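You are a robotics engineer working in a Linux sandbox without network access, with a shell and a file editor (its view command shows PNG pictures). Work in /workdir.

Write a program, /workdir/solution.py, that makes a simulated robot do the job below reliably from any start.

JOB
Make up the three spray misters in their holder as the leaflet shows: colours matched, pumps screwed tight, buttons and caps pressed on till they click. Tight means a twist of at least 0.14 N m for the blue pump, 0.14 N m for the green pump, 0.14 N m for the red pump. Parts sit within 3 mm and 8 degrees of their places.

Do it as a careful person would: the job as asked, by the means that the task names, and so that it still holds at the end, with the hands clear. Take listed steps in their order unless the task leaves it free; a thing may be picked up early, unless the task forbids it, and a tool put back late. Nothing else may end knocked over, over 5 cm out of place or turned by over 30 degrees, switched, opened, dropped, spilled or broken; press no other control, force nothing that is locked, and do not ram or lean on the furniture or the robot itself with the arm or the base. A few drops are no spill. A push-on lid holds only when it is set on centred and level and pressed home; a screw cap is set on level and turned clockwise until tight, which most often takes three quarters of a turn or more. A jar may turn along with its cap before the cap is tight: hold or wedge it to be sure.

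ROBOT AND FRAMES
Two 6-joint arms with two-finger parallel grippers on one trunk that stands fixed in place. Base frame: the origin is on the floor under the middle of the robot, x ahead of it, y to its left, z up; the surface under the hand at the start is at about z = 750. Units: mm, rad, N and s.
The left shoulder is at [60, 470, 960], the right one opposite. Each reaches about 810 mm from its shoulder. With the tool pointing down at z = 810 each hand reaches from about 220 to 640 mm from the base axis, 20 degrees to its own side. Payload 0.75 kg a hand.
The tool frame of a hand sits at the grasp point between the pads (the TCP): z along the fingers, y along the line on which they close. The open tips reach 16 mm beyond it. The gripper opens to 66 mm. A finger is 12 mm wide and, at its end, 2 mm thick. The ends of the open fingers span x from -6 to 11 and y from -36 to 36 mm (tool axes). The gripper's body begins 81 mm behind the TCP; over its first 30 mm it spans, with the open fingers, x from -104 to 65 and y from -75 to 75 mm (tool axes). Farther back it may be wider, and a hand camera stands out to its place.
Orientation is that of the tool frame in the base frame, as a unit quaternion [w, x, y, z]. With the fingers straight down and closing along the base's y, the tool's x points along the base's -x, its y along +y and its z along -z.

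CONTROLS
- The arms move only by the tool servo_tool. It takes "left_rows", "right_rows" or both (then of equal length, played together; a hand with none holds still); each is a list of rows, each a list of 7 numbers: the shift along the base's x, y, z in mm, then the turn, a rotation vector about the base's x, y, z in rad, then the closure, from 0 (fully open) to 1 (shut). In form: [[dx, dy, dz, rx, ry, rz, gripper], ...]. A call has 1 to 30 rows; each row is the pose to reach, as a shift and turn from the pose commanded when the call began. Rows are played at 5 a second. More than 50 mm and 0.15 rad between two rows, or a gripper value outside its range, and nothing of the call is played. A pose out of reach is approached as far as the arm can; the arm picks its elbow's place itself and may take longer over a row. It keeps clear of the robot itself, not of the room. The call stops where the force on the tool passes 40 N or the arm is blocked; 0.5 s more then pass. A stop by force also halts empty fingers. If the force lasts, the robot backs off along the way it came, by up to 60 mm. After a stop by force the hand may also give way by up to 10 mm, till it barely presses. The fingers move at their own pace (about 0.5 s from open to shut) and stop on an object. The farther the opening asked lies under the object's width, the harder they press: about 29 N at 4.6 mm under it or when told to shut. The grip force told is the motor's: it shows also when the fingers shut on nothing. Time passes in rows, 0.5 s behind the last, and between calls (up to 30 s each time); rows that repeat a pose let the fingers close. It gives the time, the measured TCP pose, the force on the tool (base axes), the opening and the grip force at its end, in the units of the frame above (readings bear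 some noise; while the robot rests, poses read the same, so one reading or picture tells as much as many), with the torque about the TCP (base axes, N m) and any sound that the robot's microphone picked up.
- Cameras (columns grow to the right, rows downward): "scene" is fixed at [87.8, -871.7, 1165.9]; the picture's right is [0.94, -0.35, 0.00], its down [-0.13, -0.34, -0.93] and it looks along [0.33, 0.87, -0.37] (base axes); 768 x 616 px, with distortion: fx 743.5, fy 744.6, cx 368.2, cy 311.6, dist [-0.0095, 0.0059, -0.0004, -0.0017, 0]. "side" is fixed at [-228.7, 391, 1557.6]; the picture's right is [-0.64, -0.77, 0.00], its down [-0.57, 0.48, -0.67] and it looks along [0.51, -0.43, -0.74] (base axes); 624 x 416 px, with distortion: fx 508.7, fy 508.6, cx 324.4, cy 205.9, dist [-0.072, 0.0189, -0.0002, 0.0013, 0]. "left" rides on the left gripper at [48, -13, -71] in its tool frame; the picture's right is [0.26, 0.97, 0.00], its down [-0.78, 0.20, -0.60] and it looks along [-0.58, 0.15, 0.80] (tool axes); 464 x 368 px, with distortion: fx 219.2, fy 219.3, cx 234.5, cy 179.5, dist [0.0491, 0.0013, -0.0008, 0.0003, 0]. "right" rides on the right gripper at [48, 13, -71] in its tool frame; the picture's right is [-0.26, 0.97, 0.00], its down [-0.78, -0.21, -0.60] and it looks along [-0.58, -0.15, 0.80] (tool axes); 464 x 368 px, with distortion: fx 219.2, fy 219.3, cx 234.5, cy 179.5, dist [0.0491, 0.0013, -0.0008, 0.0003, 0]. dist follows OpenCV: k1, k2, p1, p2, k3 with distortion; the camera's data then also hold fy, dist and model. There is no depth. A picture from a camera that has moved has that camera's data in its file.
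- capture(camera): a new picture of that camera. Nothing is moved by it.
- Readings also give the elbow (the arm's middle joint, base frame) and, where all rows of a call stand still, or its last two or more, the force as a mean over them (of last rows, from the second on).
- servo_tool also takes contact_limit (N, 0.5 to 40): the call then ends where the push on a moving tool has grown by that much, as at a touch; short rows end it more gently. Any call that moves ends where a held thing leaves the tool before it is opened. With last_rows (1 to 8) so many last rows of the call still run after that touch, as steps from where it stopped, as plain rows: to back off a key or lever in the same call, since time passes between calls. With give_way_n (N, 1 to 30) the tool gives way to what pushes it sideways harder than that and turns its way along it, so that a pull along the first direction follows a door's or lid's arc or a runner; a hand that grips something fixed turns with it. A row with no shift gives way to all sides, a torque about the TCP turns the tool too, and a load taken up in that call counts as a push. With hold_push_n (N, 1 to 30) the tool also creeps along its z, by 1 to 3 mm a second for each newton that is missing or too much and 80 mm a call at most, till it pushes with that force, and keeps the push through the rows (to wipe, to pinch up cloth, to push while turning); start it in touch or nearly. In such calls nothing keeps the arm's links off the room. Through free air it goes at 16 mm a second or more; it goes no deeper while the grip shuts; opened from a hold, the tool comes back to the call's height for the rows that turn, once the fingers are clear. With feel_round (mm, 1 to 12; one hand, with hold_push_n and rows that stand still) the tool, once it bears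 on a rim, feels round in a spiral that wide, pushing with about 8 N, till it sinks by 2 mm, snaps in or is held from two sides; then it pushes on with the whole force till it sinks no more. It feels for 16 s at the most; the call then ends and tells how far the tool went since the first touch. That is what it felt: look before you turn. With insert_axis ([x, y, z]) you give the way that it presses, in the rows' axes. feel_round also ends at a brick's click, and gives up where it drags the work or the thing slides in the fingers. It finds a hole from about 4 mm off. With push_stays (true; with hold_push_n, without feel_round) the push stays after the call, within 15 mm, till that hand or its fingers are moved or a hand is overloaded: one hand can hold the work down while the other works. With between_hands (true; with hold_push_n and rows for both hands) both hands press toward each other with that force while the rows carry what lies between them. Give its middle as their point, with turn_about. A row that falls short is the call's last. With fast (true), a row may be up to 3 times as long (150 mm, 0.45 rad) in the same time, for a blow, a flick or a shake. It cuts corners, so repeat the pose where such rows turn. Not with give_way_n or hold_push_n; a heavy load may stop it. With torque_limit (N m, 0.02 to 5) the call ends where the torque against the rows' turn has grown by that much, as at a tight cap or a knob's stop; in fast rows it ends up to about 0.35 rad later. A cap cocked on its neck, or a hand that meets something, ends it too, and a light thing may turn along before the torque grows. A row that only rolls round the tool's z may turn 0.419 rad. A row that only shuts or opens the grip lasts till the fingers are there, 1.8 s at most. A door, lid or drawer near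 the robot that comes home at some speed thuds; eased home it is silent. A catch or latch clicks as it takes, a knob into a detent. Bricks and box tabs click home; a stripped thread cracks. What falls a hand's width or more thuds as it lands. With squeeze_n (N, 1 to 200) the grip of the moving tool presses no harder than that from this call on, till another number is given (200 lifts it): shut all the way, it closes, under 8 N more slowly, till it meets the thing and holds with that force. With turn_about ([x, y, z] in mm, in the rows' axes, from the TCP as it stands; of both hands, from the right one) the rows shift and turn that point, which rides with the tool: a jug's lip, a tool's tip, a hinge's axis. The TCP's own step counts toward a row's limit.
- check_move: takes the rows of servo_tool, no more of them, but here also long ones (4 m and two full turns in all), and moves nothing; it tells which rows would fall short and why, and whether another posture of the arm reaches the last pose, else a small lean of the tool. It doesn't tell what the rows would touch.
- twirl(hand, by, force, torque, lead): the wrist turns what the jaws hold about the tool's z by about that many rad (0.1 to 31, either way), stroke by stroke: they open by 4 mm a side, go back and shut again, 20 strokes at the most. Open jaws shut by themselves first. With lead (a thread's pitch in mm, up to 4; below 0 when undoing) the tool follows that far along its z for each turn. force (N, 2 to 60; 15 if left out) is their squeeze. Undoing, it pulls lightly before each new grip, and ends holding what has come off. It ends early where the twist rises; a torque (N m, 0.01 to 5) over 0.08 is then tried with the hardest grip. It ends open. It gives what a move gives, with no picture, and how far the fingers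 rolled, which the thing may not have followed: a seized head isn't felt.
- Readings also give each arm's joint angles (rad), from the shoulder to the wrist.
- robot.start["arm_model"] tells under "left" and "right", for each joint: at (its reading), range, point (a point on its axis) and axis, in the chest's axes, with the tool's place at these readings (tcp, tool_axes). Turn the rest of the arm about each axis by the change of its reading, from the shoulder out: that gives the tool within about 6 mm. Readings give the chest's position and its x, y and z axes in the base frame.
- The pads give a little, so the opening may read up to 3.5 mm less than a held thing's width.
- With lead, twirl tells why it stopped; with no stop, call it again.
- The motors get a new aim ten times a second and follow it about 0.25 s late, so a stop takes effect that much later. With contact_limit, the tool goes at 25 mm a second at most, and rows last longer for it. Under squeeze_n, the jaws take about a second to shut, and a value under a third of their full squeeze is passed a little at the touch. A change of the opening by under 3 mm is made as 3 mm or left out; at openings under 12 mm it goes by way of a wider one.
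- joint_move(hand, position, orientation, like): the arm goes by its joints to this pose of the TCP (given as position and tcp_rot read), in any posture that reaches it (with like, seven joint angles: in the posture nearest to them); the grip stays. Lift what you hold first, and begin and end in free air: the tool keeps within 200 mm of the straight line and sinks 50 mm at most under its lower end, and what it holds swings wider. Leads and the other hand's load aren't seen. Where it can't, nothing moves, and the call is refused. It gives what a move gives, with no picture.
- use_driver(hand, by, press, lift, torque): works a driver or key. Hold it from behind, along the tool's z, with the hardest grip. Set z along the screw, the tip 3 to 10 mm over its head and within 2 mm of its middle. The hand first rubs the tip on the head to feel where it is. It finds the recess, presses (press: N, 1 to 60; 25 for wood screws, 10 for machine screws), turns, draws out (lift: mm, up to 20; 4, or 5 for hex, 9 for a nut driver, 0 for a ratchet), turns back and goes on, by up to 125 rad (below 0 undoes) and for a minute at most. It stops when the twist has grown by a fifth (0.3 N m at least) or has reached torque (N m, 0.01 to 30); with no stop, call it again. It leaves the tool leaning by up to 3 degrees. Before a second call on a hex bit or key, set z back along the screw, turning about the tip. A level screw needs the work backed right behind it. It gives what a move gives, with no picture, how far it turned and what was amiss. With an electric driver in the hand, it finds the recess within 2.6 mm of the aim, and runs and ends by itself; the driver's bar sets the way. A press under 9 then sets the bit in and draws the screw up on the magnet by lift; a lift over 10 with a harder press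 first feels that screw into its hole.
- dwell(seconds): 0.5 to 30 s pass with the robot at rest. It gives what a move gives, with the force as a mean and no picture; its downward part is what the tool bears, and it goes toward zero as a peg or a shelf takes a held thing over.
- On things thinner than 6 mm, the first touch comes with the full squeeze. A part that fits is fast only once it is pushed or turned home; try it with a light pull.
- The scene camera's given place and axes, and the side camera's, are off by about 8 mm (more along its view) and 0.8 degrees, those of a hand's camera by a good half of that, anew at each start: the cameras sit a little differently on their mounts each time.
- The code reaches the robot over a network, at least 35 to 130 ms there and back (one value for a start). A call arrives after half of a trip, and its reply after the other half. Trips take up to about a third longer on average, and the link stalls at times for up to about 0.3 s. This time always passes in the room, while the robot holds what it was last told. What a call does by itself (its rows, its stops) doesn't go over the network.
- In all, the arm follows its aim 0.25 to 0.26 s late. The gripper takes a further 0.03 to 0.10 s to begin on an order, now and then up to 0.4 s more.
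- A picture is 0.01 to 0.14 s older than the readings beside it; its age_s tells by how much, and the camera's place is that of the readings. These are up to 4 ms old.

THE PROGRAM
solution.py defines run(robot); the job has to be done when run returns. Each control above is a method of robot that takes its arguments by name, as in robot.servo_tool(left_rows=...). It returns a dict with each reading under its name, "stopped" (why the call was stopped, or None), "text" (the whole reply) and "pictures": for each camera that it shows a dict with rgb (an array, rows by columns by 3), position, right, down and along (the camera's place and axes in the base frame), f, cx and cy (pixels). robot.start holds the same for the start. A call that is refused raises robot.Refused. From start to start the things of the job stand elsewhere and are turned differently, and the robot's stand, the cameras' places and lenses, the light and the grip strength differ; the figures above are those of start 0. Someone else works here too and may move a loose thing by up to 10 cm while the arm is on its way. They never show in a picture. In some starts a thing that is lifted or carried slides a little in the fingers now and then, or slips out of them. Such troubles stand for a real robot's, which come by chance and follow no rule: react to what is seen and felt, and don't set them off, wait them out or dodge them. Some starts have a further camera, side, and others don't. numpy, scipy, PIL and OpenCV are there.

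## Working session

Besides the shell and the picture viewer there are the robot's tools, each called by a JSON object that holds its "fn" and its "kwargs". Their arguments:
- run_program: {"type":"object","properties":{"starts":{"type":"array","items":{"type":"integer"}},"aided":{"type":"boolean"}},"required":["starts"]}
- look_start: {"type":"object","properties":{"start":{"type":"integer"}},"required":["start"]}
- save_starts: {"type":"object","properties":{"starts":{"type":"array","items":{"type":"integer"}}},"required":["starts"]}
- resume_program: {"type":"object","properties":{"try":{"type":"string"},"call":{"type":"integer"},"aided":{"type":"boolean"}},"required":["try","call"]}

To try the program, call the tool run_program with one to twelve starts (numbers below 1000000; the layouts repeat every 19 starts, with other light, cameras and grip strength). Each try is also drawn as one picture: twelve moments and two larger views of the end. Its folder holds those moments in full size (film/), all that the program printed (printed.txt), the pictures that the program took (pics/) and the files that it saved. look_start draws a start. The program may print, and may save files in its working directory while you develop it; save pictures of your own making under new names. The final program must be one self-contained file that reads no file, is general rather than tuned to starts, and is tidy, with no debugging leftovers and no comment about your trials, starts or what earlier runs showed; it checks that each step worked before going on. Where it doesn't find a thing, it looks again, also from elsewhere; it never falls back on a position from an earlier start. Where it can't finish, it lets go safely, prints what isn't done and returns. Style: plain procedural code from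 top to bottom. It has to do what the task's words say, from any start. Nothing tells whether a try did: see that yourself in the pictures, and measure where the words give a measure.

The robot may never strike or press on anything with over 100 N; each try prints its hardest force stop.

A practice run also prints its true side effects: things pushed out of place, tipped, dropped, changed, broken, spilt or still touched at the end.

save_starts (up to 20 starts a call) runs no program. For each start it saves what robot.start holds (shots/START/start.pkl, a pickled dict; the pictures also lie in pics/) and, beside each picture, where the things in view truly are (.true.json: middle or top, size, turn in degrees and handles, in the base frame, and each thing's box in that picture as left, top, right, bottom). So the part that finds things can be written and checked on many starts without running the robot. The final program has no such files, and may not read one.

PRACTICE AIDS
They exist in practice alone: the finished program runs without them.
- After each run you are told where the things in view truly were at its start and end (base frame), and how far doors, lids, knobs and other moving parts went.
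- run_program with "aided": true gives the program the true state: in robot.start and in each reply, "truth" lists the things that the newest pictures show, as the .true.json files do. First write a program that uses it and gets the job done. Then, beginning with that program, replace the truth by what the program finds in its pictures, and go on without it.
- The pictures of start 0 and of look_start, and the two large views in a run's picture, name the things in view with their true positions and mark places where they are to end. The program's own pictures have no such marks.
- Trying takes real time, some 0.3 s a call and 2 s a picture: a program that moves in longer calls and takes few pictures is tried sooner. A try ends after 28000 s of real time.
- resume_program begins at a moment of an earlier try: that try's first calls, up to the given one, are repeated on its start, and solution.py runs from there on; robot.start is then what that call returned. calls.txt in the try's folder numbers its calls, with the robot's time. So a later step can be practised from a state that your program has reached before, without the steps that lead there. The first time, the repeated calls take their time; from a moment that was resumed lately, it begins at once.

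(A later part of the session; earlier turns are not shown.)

```bash
cd /workdir; cat src/g_ops.py
```

```text
# ---------------------------------------------------------------- choosing the hand's poses

GRIP_HEIGHT = dict(bottle=110., ring=8.6, tube=112., pump=10.5, button=12.5, cap=20.)
GRIP_WIDTH = dict(bottle=24., ring=35., tube=23., pump=29.4, button=13.6, cap=23.)
# The height of a part's foot in its bottle's frame, or a bottle's in the holder's.
SEAT = dict(bottle=12., ring=94., tube=7.5, pump=105.5, button=136., cap=124.5)
# Heights over the seat: where the part begins to go in, down to which it is led, and above which a stop is a miss.
ENTRY = dict(bottle=22., ring=26., tube=113., pump=17., button=7., cap=27.)
REST = dict(bottle=0., ring=1., tube=7.5, pump=4., button=1., cap=1.5)
STUCK = dict(bottle=9., ring=12., tube=24., pump=11., button=4., cap=5.5)
# Where a part is aimed in one try after another: along the camera's way, which pictures tell worst, and across it.
ASIDES = [(0., 0.), (0., 0.), (.9, 0.), (-.9, 0.), (0., .8), (0., -.8), (1.7, 0.), (-1.7, 0.)]
ANY_TURN, HALF_TURNS = np.radians(np.arange(0, 360, 15)), np.array([0, np.pi])


def gripper_points(gap):
    def box(x, y, z):
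        return np.mgrid[x[0]:x[1]:complex(0, 2 + abs(x[1] - x[0]) // 12), y[0]:y[1]:complex(0, 2 + abs(y[1] - y[0]) // 12), z:z:1j].reshape(3, -1).T

    points = [box((-24, 24), (-75, 75), -81), box((35, 66), (-32, 32), -72), box((35, 66), (-32, 32), -92),
              box((-104, -50), (-24, 24), -88), box((-28, 28), (-30, 30), -135)]
    for side in -1, 1:
        for k in np.linspace(0, 1, 7):
            points.append(box((-2 - 22 * k, 8 + 16 * k), (side * gap / 2, side * (gap / 2 + 3 + 32 * k)), 16 - 68 * k))
    return np.vstack(points)


def clearance(world, points, but):
    """How near these points come to any known thing but those named."""
    least = 50.
    for thing in world.things:
        at = place_of(thing)
        if all(thing is not b for b in but) and root_of(thing).kind != 'hand' and np.linalg.norm(at[:2, 3] - points[0, :2]) < 350:
            p = apply(inv(at), points)
            for size, z0, z1 in solids(thing.kind):
                aside = np.hypot(p[:, 0], p[:, 1]) - size if np.isscalar(size) else (np.abs(p[:, :2]) - size).max(1)
                least = min(least, np.maximum(aside, p[:, 2] - z1).min())
    return least


def swivel_of(hand, T):
    return wrapped(heading(T[:3, 1]) - np.pi / 2 - heading(T[:3, 3] - hand.shoulder))


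def usable(world, hand, poses, lift, gap, but, margin=.18):
    """The indices of the poses that the hand reaches, also that far above, without meeting anything; the easiest first."""
    points = gripper_points(gap)
    room = [clearance(world, apply(T, points), but) for T in poses]
    for k in np.argsort([abs(swivel_of(hand, T)) + max(0, 14 - r) / 6 for T, r in zip(poses, room)]):
        if room[k] > 20 * margin and all(joints_for(hand, raised(poses[k], height), margin) is not None for height in (lift, 0)):
            yield k


def grip_point(thing):
    return apply(place_of(thing), GRIP_HEIGHT[thing.kind] * UP)


def grip_pose(part, azimuth, tilt):
    """A pump is taken on the axis that the wrist rolls about."""
    return hand_pose(grip_point(part), azimuth, tilt) @ pose([2.5 * (part.kind == 'pump'), 0, 0])


def seat_of(world, kind, colour):
    """What a part sits on, and its pose there."""
    if kind == 'bottle':
        return world.holder, pose([POCKET_X[colour], POCKET_Y, SEAT[kind]])
    return world.fitted['bottle', colour], pose(SEAT[kind] * UP)


def seat_place(world, kind, colour):
    parent, local = seat_of(world, kind, colour)
    return place_of(parent) @ local


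def stack_on(world, parent):
    return [] if parent is None or parent is world.holder else [parent] + [t for t in world.things if t.parent is parent]


def hover_of(kind):
    return ENTRY[kind] + (14. if kind == 'tube' else 24.)


def lift_of(part):
    return 105. if part.kind == 'tube' else 45.


def turn_at_seat(world, hand, kind, colour, grasp, margin=.18):
    """The turn on its seat with which a part, lying so in the hand, is best put there; None where there is none."""
    turns = HALF_TURNS if kind == 'bottle' else ANY_TURN
    poses = [seat_place(world, kind, colour) @ pose(R=rot(turn * UP)) @ inv(grasp) for turn in turns]
    but = stack_on(world, seat_of(world, kind, colour)[0])
    return next((turns[k] for k in usable(world, hand, poses, hover_of(kind) - 8, GRIP_WIDTH[kind] + 16, but, margin)), None)


def plan_grip(world, part, colour, tilts):
    """The hand, azimuth and least tilt with which a part can be taken and put on the seat of this colour, or None."""
    for tilt in np.radians(tilts):
        for hand in sorted(world.hands, key=lambda h: np.linalg.norm(grip_point(part) - h.shoulder)):
            reach = max(np.linalg.norm((p - hand.shoulder)[:2]) for p in (grip_point(part), seat_place(world, part.kind, colour)[:3, 3]))
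            if reach > 610 + 220 * np.sin(tilt):
                continue
            azimuths = ANY_TURN + heading(grip_point(part) - hand.shoulder)
            poses = [grip_pose(part, azimuth, tilt) for azimuth in azimuths]
            for k in usable(world, hand, poses, lift_of(part), GRIP_WIDTH[part.kind] + 20, [part] + stack_on(world, part.parent)):
                if turn_at_seat(world, hand, part.kind, colour, inv(poses[k]) @ place_of(part)) is not None:
                    return hand, azimuths[k], tilt
                if part.kind != 'bottle':
                    break
    return None


# ---------------------------------------------------------------- picking and placing

def lower(world, hand, goal, point, until=0., looks=(), watch=(), longest=6., push=8.):
    """Steps down till this point of the hand is that high over its place in the pose goal(), looking at the given heights.

    It ends early at a click or where something bears the hand up with that push, and gives the height reached.
    The watched things have to stay in their places.
    """
    def height():
        return (apply(place_of(hand), point) - apply(goal(), point))[2]

    looks, behind, clicks = list(looks), 0., world.clicks
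    for count in range(60):
        if looks and height() < looks[0]:
            looks = [mark for mark in looks if mark < height() - 1]
            look(world, hand)
            if gone(watch):
                raise Setback('it has been moved')
        here, left = place_of(hand), height() - until
        if left < .6 or world.clicks > clicks:
            break
        drop, turn = min(left, np.clip(.3 * left, 1.8, longest)), between(here, goal())[3:]
        turn = turn * (left > 10 and count % 2 and np.linalg.norm(turn) > .013)
        miss = apply(goal(), point) - apply(here, point)
        step(world, hand, miss, -drop, turn, here[:3, :3] @ point)
        went = left + until - height()
        behind = max(0, behind + .85 * drop - max(went, 0))
        trace(world, hand, miss, drop, went, behind)
        if went > .7 * drop:
            hand.rub = (hand.rub + hand.force[2]) / 2
        if behind > 12 + push or hand.force[2] > push + max(0, hand.rub - 3) and went < .5 * drop:
            break
    return height()


def lift(world, hand, height):
    """Goes straight up, in steps that keep the held part on its line. It ends early at a click."""
    start, point, clicks = place_of(hand), (hand.held.T[:3, 3] + PAD) / 2, world.clicks
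    move(world, hand, raised(start, 4), 3.)
    for count in range(30):
        here = place_of(hand)
        miss, turn = apply(raised(start, height), point) - apply(here, point), between(here, start)[3:]
        if miss[2] < 3 or world.clicks > clicks:
            break
        step(world, hand, miss, min(miss[2], 5 + 3 * count, 14), turn * (count % 2 and np.linalg.norm(turn) > .013), here[:3, :3] @ point)


def take_in_hand(world, hand, part):
    """The closed fingers have centred the part and lined it up; the rest of its pose in the hand is as last seen."""
    part.home = part.parent, part.T
    T = inv(place_of(hand)) @ place_of(part)
    axis, grip = T[:3, 2], apply(T, GRIP_HEIGHT[part.kind] * UP)
    R = rot(np.cross(axis, unit(axis * [1, 0, 1]))) @ T[:3, :3]
    reset(world, part, pose(grip * [1, 0, 1] - R[:, 2] * GRIP_HEIGHT[part.kind], R), [1., .5, .8, .01, .02, .05], hand)
    hand.held, part.hits, part.misses = part, 0, 0


def pick(world, hand, part, azimuth, tilt):
    def goal():
        return grip_pose(part, azimuth, tilt)

    if part.parent is None:
        loosen(world, part, SLID_ON_TOP * [1, 1, 0, 0, 0, .5])
    part.hits, world.hint = 0, place_of(part)[:3, 3]
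    view_from(world, hand, raised(goal(), 45))
    if not seen(part):
        move(world, hand, raised(goal(), 30))
        look(world, hand)
    if not part.hits:
        lose_track(world, part, 'it is not where it was')
    hand.closure = max(0., 1 - (GRIP_WIDTH[part.kind] + 20) / OPEN)
    if lower(world, hand, goal, PAD, looks=[26, 6], watch=[part], longest=8.) > 4:
        raise Setback('something is in the way of the hand')
    # Fingers that meet a light part at full pace can shoot it away, so they first shut gently.
    for squeeze in 7., 9. if part.kind == 'tube' else 200.:
        set_fingers(world, hand, 0, squeeze)
    D('gap', hand.gap)
    if abs(hand.gap - GRIP_WIDTH[part.kind] + 1.5) > 4.5:
        set_fingers(world, hand, GRIP_WIDTH[part.kind] + 20)
        lose_track(world, part, 'the fingers have missed it')
    guided = part.kind == 'tube' or part.parent is not None
    take_in_hand(world, hand, part)
    if guided:
        lift(world, hand, lift_of(part))
    else:
        look(world, hand)
        move(world, hand, raised(place_of(hand), 25), 8.)
    look(world, hand)


def let_go(world, hand, parent, T, spread):
    part, hand.held = hand.held, None
    reset(world, part, T, spread, parent)
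    set_fingers(world, hand, GRIP_WIDTH[part.kind] + 16)
    move(world, hand, raised(place_of(hand), 35), 12.)
    look(world, hand)


def put(world, hand, colour):
    """Leads the held part onto the seat of this colour, presses it home if it is a button or a cap, and lets go.

    Where that fails the part goes back, to be gripped anew.
    """
    part, kind = hand.held, hand.held.kind
    parent, local = seat_of(world, kind, colour)
    turn = next((t for margin in (.15, .06) if (t := turn_at_seat(world, hand, kind, colour, part.T, margin)) is not None), None)
    if turn is None:
        put_back(world, hand)
        raise Setback('its seat is out of reach with this grip')
    local = local @ pose(R=rot(turn * UP))

    def goal():
        T = place_of(parent) @ local @ inv(part.T)
        return nudged(T, np.r_[aside @ [np.cross(T[:3, 1], UP), T[:3, 1]] * [1, 1, 0], 0, 0, 0])

    def miss():
        return np.hypot(*(goal() @ part.T - place_of(part))[:2, 3])

    aside, entry, clicks, snaps = np.zeros(2), ENTRY[kind], world.clicks, kind in ('button', 'cap')
    if parent is not world.holder:
        loosen(world, parent, [.3, .3, 0, .003, .003, .01])
    view = view_from(world, hand, raised(goal(), hover_of(kind)))
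    stand = [world.holder] + stack_on(world, parent)
    if not any(map(seen, stand)) and any(thing.support is not None for thing in stand):
        find_holder(world, view)
        raise Setback('the holder has been moved')
    for aside in np.array(ASIDES):
        if part.misses > 2 or joints_for(hand, raised(goal(), entry), 0.) is None:
            break
        height = lower(world, hand, goal, part.T[:3, 3], entry + 1, [entry + 14, entry + 5], stand)
        if height < entry + 3 and miss() < (6 if kind == 'tube' else 3):
            D('GATE', nm(part), round(height, 1), gate(world, hand, goal, parent))
            height = lower(world, hand, goal, part.T[:3, 3], REST[kind], [entry + 2] + [14.] * (kind == 'cap'), longest=8. if kind == 'tube' else 3.)
        D('LOWERED', nm(part), round(height, 1), hand.force, aside, round(hand.rub, 1), round(miss(), 1))
        if snaps and height < STUCK[kind] and miss() < 3 and world.clicks == clicks:
            height = lower(world, hand, goal, part.T[:3, 3], -8., longest=2., push=26.)
            D('PRESSED', round(height, 1), hand.force)
        if world.clicks == clicks if snaps else height > STUCK[kind]:
            ease(world, hand)
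            if world.clicks == clicks:
                lift(world, hand, entry + 15 - height)
            if world.clicks == clicks or not snaps:
                loosen(world, part, SLID_IN_HAND / 4)
                look(world, hand)
                continue
            lower(world, hand, goal, part.T[:3, 3], 0.)
        part.clicked = snaps
        ease(world, hand)
        let_go(world, hand, parent, raised(local, 5. * (kind == 'pump')), [.5, .5, 2.5, .02, .02, .03])
        return
    put_back(world, hand)
    raise Setback('it does not go onto its seat')


def ease(world, hand):
    """Takes the push off, so that the hand does not plunge when it opens."""
    for _ in range(8):
        if hand.force[2] > 5:
            step(world, hand, np.zeros(3), min(hand.force[2] / 2.5, 6), np.zeros(3), PAD)


def put_back(world, hand):
    part = hand.held
    parent, T = part.home

    def goal():
        return place_of(parent) @ T @ inv(part.T)

    view_from(world, hand, raised(goal(), lift_of(part)))
    lower(world, hand, goal, part.T[:3, 3], .5)
    let_go(world, hand, parent, T, [2., 2., 1., .01, .01, .05])


# ---------------------------------------------------------------- screwing

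STROKE, THREAD_PITCH = 3.8, 3.
# The twist that is aimed at and the least that counts, both with room for the wrist's friction over the 0.14 N m asked for.
TWIST, LEAST_TWIST = .25, .21


def twist_of(world, hand):
    return world.reply[hand.name + '_ft_torque'][2]


def roll(world, hand, angle, rests=0, **options):
    """Rolls the tool clockwise about its own axis, following the thread down."""
    turns = np.linspace(0, angle, int(angle / .1) + 2)[1:]
    poses = [hand.sent @ pose([0, 0, turn * THREAD_PITCH / (2 * np.pi)], rot(turn * UP)) for turn in turns]
    send(world, hand, poses + poses[-1:] * rests, **options)


def stroke(world, hand):
    """Turns what the fingers hold by a stroke or till it resists. Gives the twist that it has then borne twice at rest."""
    lead = between(chain(hand, hand.q)[0], hand.sent)
    try:
        for _ in range(3):
            if twist_of(world, hand) < .15:
                roll(world, hand, STROKE / 3, torque_limit=.18)
        if twist_of(world, hand) < .15:
            return 0.
    except Setback as stop:
        if 'torque' not in str(stop):
            raise
        send(world, hand, [nudged(hand.sent, lead * [1, 1, 1, 1, 1, 0])] * 3)
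    twists = [0., 0.]
    while len(twists) < 14 and sorted(twists)[-2] < TWIST:
        roll(world, hand, .035, 2)
        twists.append(twist_of(world, hand))
    D('TWISTS', np.array(twists[2:]) * 100)
    return sorted(twists)[-2]


def screw_tight(world, pump):
    """Turns the pump, centred anew for each stroke, till it is down on its seat and bears the twist."""
    def effort(hand):
        return max(np.linalg.norm((grip_point(pump) - hand.shoulder)[:2]), 500 + 10 * hand.parked)

    def goal():
        return grip_pose(pump, heading(grip_point(pump) - hand.shoulder) + STROKE / 2, 0.)

    for hand in sorted(world.hands, key=effort):
        if joints_for(hand, raised(goal(), 10.)) is not None:
            break
    else:
        raise Setback('no hand reaches it upright')
    stand, borne = [world.holder] + stack_on(world, pump.parent), 0.
    for _ in range(9):
        view = view_from(world, hand, raised(goal(), 26))
        D('SCREW', hand.name, borne, pump.support, pump.T[:3, 3], true_of('pump', grip_point(pump)), holder_place(world) * [1, 1, 57.3])
        if gone(stand):
            find_holder(world, view)
            raise Setback('the holder has been moved')
        if borne >= LEAST_TWIST and seen(pump) and pump.T[2, 3] < SEAT['pump'] + 2:
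            return
        hand.closure = 1 - 46 / OPEN
        if lower(world, hand, goal, PAD, looks=[16, 6], watch=stand) > 4:
            raise Setback('something is in the way of the hand')
        set_fingers(world, hand, 0)
        borne = stroke(world, hand) if abs(hand.gap - GRIP_WIDTH['pump']) < 4.5 else 0.
        set_fingers(world, hand, 46)
        loosen(world, pump, [0, 0, 1.5, 0, 0, 0])
    raise Setback('it does not get tight')
```

```bash
cd /workdir; cat src/b_est.py; cat src/d_look.py
```

```text
# ---------------------------------------------------------------- what is known of arms and things
# One Kalman filter holds the errors of both arms' readings and the poses of all things.

JOINTS = [0, 1, 3, 4, 5, 6]
# Joint offsets, joint sag, shift and lean of the shoulder, offset of the tool, and a rest that changes with posture.
ARM_ERRORS = np.r_[[.04] * 6, [.03] * 4, [8.] * 3, [.01] * 2, [1.5] * 3, [.005] * 3, [.6] * 3, [.002] * 3]
POSTURE = slice(21, 27)
WRIST, LEAST_ELBOW = np.array([0., 0., -200.]), .4


def add_states(world, spread):
    n = len(world.cov)
    world.cov = np.pad(world.cov, (0, len(spread)))
    world.cov[n:, n:] = np.diag(np.square(spread))
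    return slice(n, n + len(spread))


def new_hand(world, name):
    start = world.robot.start
    model, lens = start['arm_model'][name], start['pictures'][name]
    chest = np.array(start['chest position'])
    tool = pose(model['tcp'] + chest, Rotation.from_matrix(np.transpose(model['tool_axes'])).as_matrix())
    axes = Rotation.from_matrix(np.transpose([lens['right'], lens['down'], lens['along']])).as_matrix()
    hand = Record(kind='hand', parent=None, name=name, tool=tool, at=np.array(model['at'])[JOINTS], range=np.array(model['range'])[JOINTS],
                  axes=unit(np.array(model['axis'])[JOINTS]), points=np.array(model['point'])[JOINTS] + chest,
                  error=np.zeros(len(ARM_ERRORS)), states=add_states(world, ARM_ERRORS), lens=lens,
                  mount=inv(tool) @ pose(lens['position'], axes), closure=0., gap=OPEN, held=None,
                  sent=tool, sag=np.zeros(6), way=0., rub=0., parked=False)
    hand.q, hand.shoulder, hand.range[2, 0] = hand.at, hand.points[1], LEAST_ELBOW
    hand.span = np.linalg.norm(apply(chain(hand, hand.range[:, 0])[0], WRIST) - hand.shoulder)
    return hand


def chain(hand, q):
    """The tool's pose as the robot reads it at these joint angles, and its Jacobian."""
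    T, axes, points = np.eye(4), [], []
    for axis, point, angle in zip(hand.axes, hand.points, q - hand.at):
        axes.append(T[:3, :3] @ axis)
        points.append(apply(T, point))
        R = rot(axis * angle)
        T = T @ pose(point - R @ point, R)
    T = T @ hand.tool
    return T, np.vstack([np.cross(axes, T[:3, 3] - points).T, np.transpose(axes)])


def true_chain(hand, q):
    """The tool's true pose at these readings, and how it changes with the arm's errors."""
    e = hand.error
    load = chain(hand, q)[1][2, 1:5] / 500
    T, J = chain(hand, q + e[:6] + np.r_[0, e[6:10] * load, 0])
    lean = rot([e[13], e[14], 0])
    tool = e[15:21] + e[POSTURE]
    T = pose(hand.shoulder + e[10:13] - lean @ hand.shoulder, lean) @ T @ pose(tool[:3], rot(tool[3:]))
    return T, np.hstack([J, J[:, 1:5] * load, carried(T[:3, 3] - hand.shoulder)[:, :5], both(T[:3, :3]), both(T[:3, :3])])


def take_readings(world, hand, reply):
    angles = np.array(reply[hand.name + '_joint angles'])[JOINTS]
    w, x, y, z = reply[hand.name + '_tcp_rot']
    T, J = chain(hand, angles)
    miss = between(T, pose(reply[hand.name + '_position'], Rotation.from_quat([x, y, z, w]).as_matrix()))
    weight = 1 / np.r_[[.08] * 3, [8e-4] * 3] ** 2
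    q = angles + np.linalg.solve(J.T * weight @ J + np.eye(6) / 5e-4 ** 2, J.T * weight @ miss)
    kept = np.exp(-np.linalg.norm(q - hand.q) / 1.5)
    rest = np.arange(len(world.cov))[hand.states][POSTURE]
    hand.error[POSTURE] *= kept
    world.cov[rest] *= kept
    world.cov[:, rest] *= kept
    world.cov[rest, rest] += (1 - kept ** 2) * ARM_ERRORS[POSTURE] ** 2
    hand.q, hand.gap, hand.force = q, reply[hand.name + '_finger_gap'], np.array(reply[hand.name + '_ft_force'])


def new_thing(world, kind, colour, T, spread, parent=None):
    """A thing lies at T in its parent's frame: the room, the holder, a bottle or a hand."""
    thing = Record(kind=kind, colour=colour, T=T, parent=parent, support=None, hits=0, misses=0, home=None, clicked=False)
    spare = world.spare.pop() if world.spare else None
    thing.states = spare or add_states(world, spread)
    reset(world, thing, T, spread, parent)
    world.things.append(thing)
    return thing


def forget(world, thing):
    world.things[:] = [t for t in world.things if t is not thing]
    world.spare.append(thing.states)


def reset(world, thing, T, spread, parent):
    thing.T, thing.parent = T, parent
    world.cov[thing.states] = world.cov[:, thing.states] = 0
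    loosen(world, thing, spread)


def loosen(world, thing, spread):
    world.cov[thing.states, thing.states] += np.diag(np.square(spread))


def locate(world, thing):
    """A thing's pose in the room, and how it changes with the filter's states."""
    F = np.zeros((6, len(world.cov)))
    if thing is None:
        return np.eye(4), F
    if thing.kind == 'hand':
        T, F[:, thing.states] = true_chain(thing, thing.q)
        return T, F
    base, F = locate(world, thing.parent)
    T = base @ thing.T
    F = carried(T[:3, 3] - base[:3, 3]) @ F
    F[:, thing.states] += both(base[:3, :3])
    return T, F


def place_of(thing):
    if thing is None:
        return np.eye(4)
    return true_chain(thing, thing.q)[0] if thing.kind == 'hand' else place_of(thing.parent) @ thing.T


def correct(world, change):
    for hand in world.hands:
        hand.error += change[hand.states]
    for thing in world.things:
        thing.T = nudged(thing.T, change[thing.states])


def stand_upright(world, thing, height):
    """Tells the filter that a thing stands upright at this height in its parent."""
    states = np.arange(thing.states.start + 2, thing.states.start + 5)
    gain = world.cov[:, states] @ np.linalg.inv(world.cov[np.ix_(states, states)] + np.diag(np.square([.3, .003, .003])))
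    world.cov = world.cov - gain @ world.cov[states]
    correct(world, gain @ [height - thing.T[2, 3], *np.cross(thing.T[:3, 2], UP)[:2]])


# ---------------------------------------------------------------- matching outlines to pictures

ON_TRAY = np.array([30., 30., .7, .004, .004, .2])
SLID_ON_TOP = np.array([3., 3., 0., 0., 0., .04])
SLID_IN_HAND = np.array([2., .3, 3., .02, .08, .06])
EDGE_ERROR = np.diag(np.r_[[.15] * 3, [.004] * 3] ** 2)
GOOD_SUPPORT = .55


def root_of(thing):
    return thing if thing.parent is None else root_of(thing.parent)


def visible_edges(world, view, kind, colour, T, thing=None):
    """The edges of a thing at T that this view can show, and their share of all its edges."""
    camera = camera_of(view.hand)
    eye = camera[:3, 3]
    edges = outline(kind, colour, apply(inv(T), eye), thing is not None and thing.parent is not None)
    if kind == 'bottle' and thing is not None and thing is view.hand.held:
        closing = thing.T[1, :3]
        shape = np.diag([1 + BULGE, 1 + BULGE, 1]) - (SQUASH + BULGE) * np.outer(closing, closing)
        edges[:, :3], edges[:, 3:6] = edges[:, :3] @ shape, unit(edges[:, 3:6] @ shape)
    points = apply(T, edges[:, :3])
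    beside = apply(T, edges[:, :3] + 1.2 * edges[:, 6:9])
    seen = apply(inv(camera), points)
    free = (seen[:, 2] > 20) & (sample(view.blind, pixels(view.hand.lens, seen)[None])[0] == 0)
    clear = np.ones(len(edges), bool)
    covers = [(kind, colour, T, -.4)] * (kind not in ('bottle', 'ring'))
    for other in world.things if free.any() else []:
        if other is not thing:
            joined = other.kind == 'holder' or thing is not None and root_of(other) is root_of(thing)
            covers.append((other.kind, other.colour, place_of(other), -.4 if joined else 1.))
    for other, shade, at, grow in covers:
        if np.linalg.norm(at[:2, 3] - T[:2, 3]) < 260:
            for solid in solids(other):
                free &= ~hidden(solid, apply(inv(at), eye), apply(inv(at), points), grow)
                if kind == 'pump' and other in ('pump', 'ring') and shade == colour:
                    clear &= (edges[:, 9] != colour) | ~hidden(solid, apply(inv(at), eye), apply(inv(at), 2 * beside - eye), 0.)
    return edges[free & clear], edges[free & clear, 10].sum() / max(edges[clear, 10].sum(), 1.)


def contrast(view, at, normal, edges):
    """How well each of many placings of an outline lies on edges of the picture, from -1 to 1."""
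    fall = sample(view.image, at - 1.2 * normal) - sample(view.image, at + 1.2 * normal)
    fall = fall[:, np.arange(len(edges)), np.minimum(edges[:, 9], GREY).astype(int)]
    fall = np.where(edges[:, 9] == EITHER, np.abs(fall), fall)
    weight = (sample(view.blind, at) == 0) * edges[:, 10]
    return (np.tanh(fall / 16) * weight).sum(1) / np.maximum(weight.sum(1), .7 * edges[:, 10].sum())


def match(view, T, edges, cov):
    """Fits edges to the picture, starting from T with this uncertainty.

    Gives the step found, the information and gradient that the picture holds on it, and the share of edges met.
    """
    lens, camera = view.hand.lens, camera_of(view.hand)
    step, shift, reaches = np.zeros(6), np.zeros(2), None
    while reaches != []:
        now = nudged(T, step)
        at, normal, gain = in_picture(lens, inv(camera) @ now, edges)
        gain = gain @ camera[:3, :3].T
        J = np.c_[gain, np.cross(edges[:, :3] @ now[:3, :3].T, gain)]
        if reaches is None:
            spread = np.sqrt(np.percentile(np.einsum('ni,ij,nj->n', J, cov, J), 90)) + .5
            reaches = [8, 8, 6, 4, 3, 2, 2] if spread > 8 and len(edges) > 100 else [4, 4, 3, 2, 2]
            span = min(round(2 * spread), 30)
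            shifts = 1.5 * np.mgrid[-span:span + 1, -span:span + 1].reshape(2, -1).T
            few = slice(None, None, len(edges) // 100 + 1)
            score = contrast(view, at[few] + shifts[:, None], normal[few], edges[few])
            shift = shifts[(score - .02 * (shifts ** 2).sum(1) / spread ** 2).argmax()]
        reach = reaches.pop(0)
        miss, clear = find_edges(view.image, at + shift, normal, edges[:, 9], reach)
        weight = clear * edges[:, 10] / (1 + (4 * miss / reach) ** 2) / (reach / 4) ** 2
        info, pull = J.T * weight @ J, J.T * weight @ (miss + normal @ shift + J @ step)
        step, shift = cov @ np.linalg.solve(np.eye(6) + info @ cov, pull), np.zeros(2)
    return step, info, pull, np.average((clear > .25) & (np.abs(miss) < .9), weights=edges[:, 10])


def picture_error(thing, ray):
    """A held part looks the same in every picture, so each further one tells less of its distance and lean."""
    if root_of(thing).kind != 'hand':
        return EDGE_ERROR
    depth = np.r_[unit(ray) * 14 / GRIP_WIDTH[thing.kind], 0, 0, 0]
    return EDGE_ERROR + (np.outer(depth, depth) + np.diag([0, 0, 0, 1, 1, 1]) * .012 ** 2) * (1 + thing.hits) ** 2


def observe(world, view, thing):
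    """Measures one thing in a picture. Its support is left None where too little of it can be seen."""
    T, F = locate(world, thing)
    edges, share = visible_edges(world, view, thing.kind, thing.colour, T, thing)
    thing.support, ray = None, T[:3, 3] - camera_of(view.hand)[:3, 3]
    if len(edges) < 12 or share < (.07 if thing.kind == 'holder' else .3) or np.linalg.norm(ray) > 520:
        return
    tool, G = locate(world, view.hand)
    F = F - carried(T[:3, 3] - tool[:3, 3]) @ G
    slide = SLID_IN_HAND if root_of(thing).kind == 'hand' else SLID_ON_TOP * (1 if thing.parent is None else .3)
    cov, slack = F @ world.cov @ F.T, F[:, thing.states] * slide ** 2 @ F[:, thing.states].T
    step, info, pull, thing.support = match(view, T, edges, cov + slack + EDGE_ERROR)
    if thing.support < GOOD_SUPPORT:
        thing.misses += thing.support < .35 and np.linalg.norm(ray) < 400
        return

    def misfit(prior):
        prior = prior + picture_error(thing, ray)
        A = np.eye(6) + info @ prior
        return np.linalg.slogdet(A)[1] - pull @ prior @ np.linalg.solve(A, pull)

    if misfit(cov) > misfit(cov + slack) + 12:
        loosen(world, thing, slide)
        cov, thing.hits = cov + slack, thing.hits * (thing is not view.hand.held)
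    gain = world.cov @ F.T @ np.linalg.inv(np.eye(6) + info @ (cov + picture_error(thing, ray)))
    world.cov = world.cov - gain @ info @ F @ world.cov
    world.cov = (world.cov + world.cov.T) / 2
    correct(world, gain @ pull)
    thing.hits, thing.misses = thing.hits + 1, 0


def find_in_hand(world, view):
    """Tries whether the held part has pivoted or slid between the pads. A pose counts by the edges met, less half of those missed."""
    part, tool = view.hand.held, place_of(view.hand)
    spread = both(tool[:3, :3]) * SLID_IN_HAND * [1, 1, 1.5, 1, .4, 1]
    whole = visible_edges(world, view, part.kind, part.colour, tool @ part.T, part)[0][:, 10].sum()
    best, found = 1.5 * part.support - .5 + .18, None
    for angle in np.radians(np.arange(-30, 31, 3)):
        T = tool @ pose(PAD, rot([0, angle, 0])) @ pose(-PAD) @ part.T
        edges, _ = visible_edges(world, view, part.kind, part.colour, T, part)
        if len(edges) >= 12:
            step, _, _, support = match(view, T, edges, spread @ spread.T + EDGE_ERROR)
            score = (1.5 * support - .5) * min(1, edges[:, 10].sum() / whole) - .2 * abs(angle)
            if score > best and support > GOOD_SUPPORT + .1:
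                best, found = score, inv(tool) @ nudged(T, step)
    if found is not None:
        D('PIVOT', nm(part), part.support, best, between(part.T, found) * [1, 1, 1, 57, 57, 57])
        reset(world, part, found, SLID_IN_HAND, view.hand)
        part.hits = 0
        observe(world, view, part)


def study(world, view):
    """Measures all known things in a picture, the most telling first."""
    order = ['holder', 'bottle', 'pump', 'ring', 'tube', 'button', 'cap']
    for thing in sorted((t for t in world.things if t.kind in order), key=lambda t: order.index(t.kind)):
        observe(world, view, thing)
        if thing is view.hand.held and thing.support is not None and thing.support < .7:
            find_in_hand(world, view)
    return view


def look(world, hand):
    return study(world, take_picture(world, hand))


def seen(thing):
    return thing.support is not None and thing.support >= GOOD_SUPPORT


def gone(things):
    """Whether the last picture shows the place of these things without any of them."""
    supports = [t.support for t in things if t.support is not None]
    return bool(supports) and max(supports) < .3


# ---------------------------------------------------------------- finding things

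def spots_on_level(view, z):
    """A point of the level z for every other pixel, as far as the table's working part goes."""
    lens, camera = view.hand.lens, camera_of(view.hand)
    v, u = np.nonzero(view.blind[::2, ::2] == 0)
    rays = np.c_[(2 * u - lens['cx']) / lens['f'], (2 * v - lens['cy']) / lens['fy'], np.ones(len(u))] @ camera[:3, :3].T
    rays = rays[unit(rays)[:, 2] < -.45]
    spots = camera[:3, 3] + rays * (z - camera[2, 3]) / rays[:, 2:]
    return spots[(spots[:, 0] > 150) & (spots[:, 0] < 720) & (np.abs(spots[:, 1]) < 680)]


def round_guesses(view, kind, colour, foot):
    """The likeliest places of an upright round part whose foot is at this height."""
    lens, camera = view.hand.lens, camera_of(view.hand)
    top = DRUMS[kind][-1][2]
    if camera[2, 3] < foot + top + 30:
        return []
    spots = spots_on_level(view, foot + top)[:32000] - top * UP
    edges = outline(kind, colour, np.array([150., 0., 400.]))
    edges = edges[::len(edges) // 30 + 1]
    ahead = unit((camera[:3, 3] - spots) * [1, 1, 0])
    axes = np.stack([ahead, np.cross(UP, ahead), 0 * ahead + UP], 1) @ camera[:3, :3]
    axes, origins = axes.astype(np.float32), apply(inv(camera), spots).astype(np.float32)[:, None]
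    at, along, out = [pixels(lens, origins + points.astype(np.float32) @ axes)
                      for points in (edges[:, :3], edges[:, :3] + .5 * edges[:, 3:6], edges[:, :3] + .5 * edges[:, 6:9])]
    normal = unit(along - at)[..., ::-1] * np.float32([1, -1])
    score = contrast(view, at, normal * np.sign((normal * (out - at)).sum(-1, keepdims=True)), edges) if len(spots) else []
    guesses = []
    while len(guesses) < 5 and len(spots) and score.max() > .35:
        guesses.append(pose(spots[score.argmax()]))
        score[np.linalg.norm(spots - guesses[-1][:3, 3], axis=1) < 20] = 0
    return guesses


def sleeve_guess(world, view, T):
    """The colour and pose of the bottle whose neck was found at T."""
    best = (0., None, T)
    for colour in COLOURS:
        for yaw in np.radians(np.arange(0, 180, 6)):
            turned = T @ pose(R=rot(yaw * UP))
            edges = np.vstack(sleeve_outline(apply(inv(turned), camera_of(view.hand)[:3, 3]), colour))
            at, normal, _ = in_picture(view.hand.lens, inv(camera_of(view.hand)) @ turned, edges)
            score = contrast(view, at[None], normal[None], edges)[0] if len(edges) else 0
            if score > best[0]:
                best = (score, colour, turned)
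    return best[1:]


def holder_guesses(view):
    """Two poses of the holder for each patch of colour that has a label's size."""
    grid = np.stack([*np.meshgrid(np.arange(150, 720, 2.), np.arange(-450, 450, 2.)), np.full((450, 285), TABLE + HOLDER_SIZE[2])], -1)
    at = pixels(view.hand.lens, apply(inv(camera_of(view.hand)), grid))
    level = cv2.blur(sample(view.image, at), (3, 3)) * (sample(view.blind, at) == 0)[..., None]
    guesses = []
    for colour, x in POCKET_X.items():
        for least in 8, 16:
            patches = ((level[..., colour] > least) & (level[..., :3].argmax(2) == colour)).astype(np.uint8)
            patches = cv2.morphologyEx(patches, cv2.MORPH_CLOSE, np.ones((3, 3), np.uint8))
            for contour in cv2.findContours(patches, cv2.RETR_EXTERNAL, cv2.CHAIN_APPROX_SIMPLE)[0]:
                middle, size, angle = cv2.minAreaRect(2. * contour.astype(np.float32))
                if 55 < max(size) < 92 and 12 < min(size) < 32:
                    for yaw in np.radians(angle + 90 * (size[1] > size[0]) + np.array([0, 180])):
                        guesses.append(pose(grid[0, 0] * [1, 1, 0] + [*middle, TABLE], rot(yaw * UP)) @ pose([-x, -LABEL_Y, 0]))
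    return guesses


def candidates(world, view, kind, colour):
    """Unknown things of a kind in this view as (support, colour, pose), the clearest first."""
    foot = dict(holder=TABLE, tube=760.5).get(kind, TRAY)
    if kind == 'holder':
        guesses = [(None, T) for T in holder_guesses(view)]
    elif kind == 'bottle':
        guesses = [sleeve_guess(world, view, T) for T in round_guesses(view, kind, None, foot)]
        guesses = [(c, T) for c, T in guesses if c is not None and colour in (c, None)]
    else:
        guesses = [(colour, T) for T in round_guesses(view, kind, colour, foot)]
    found = []
    for colour, T in guesses:
        edges, share = visible_edges(world, view, kind, colour, T)
        if share > (.4 if kind in ('holder', 'bottle') else .6):
            spread = [6, 6, 12, .04, .04, .06] if kind == 'holder' else [2, 2, 6, .03, .03, .08]
            step, _, _, support = match(view, T, edges, np.diag(np.square(spread)))
            if support > GOOD_SUPPORT + .1:
                found.append((support, colour, nudged(T, step * [0, 0, 0, 0, 0, 1])))
    return sorted(found, key=lambda f: -f[0])
```

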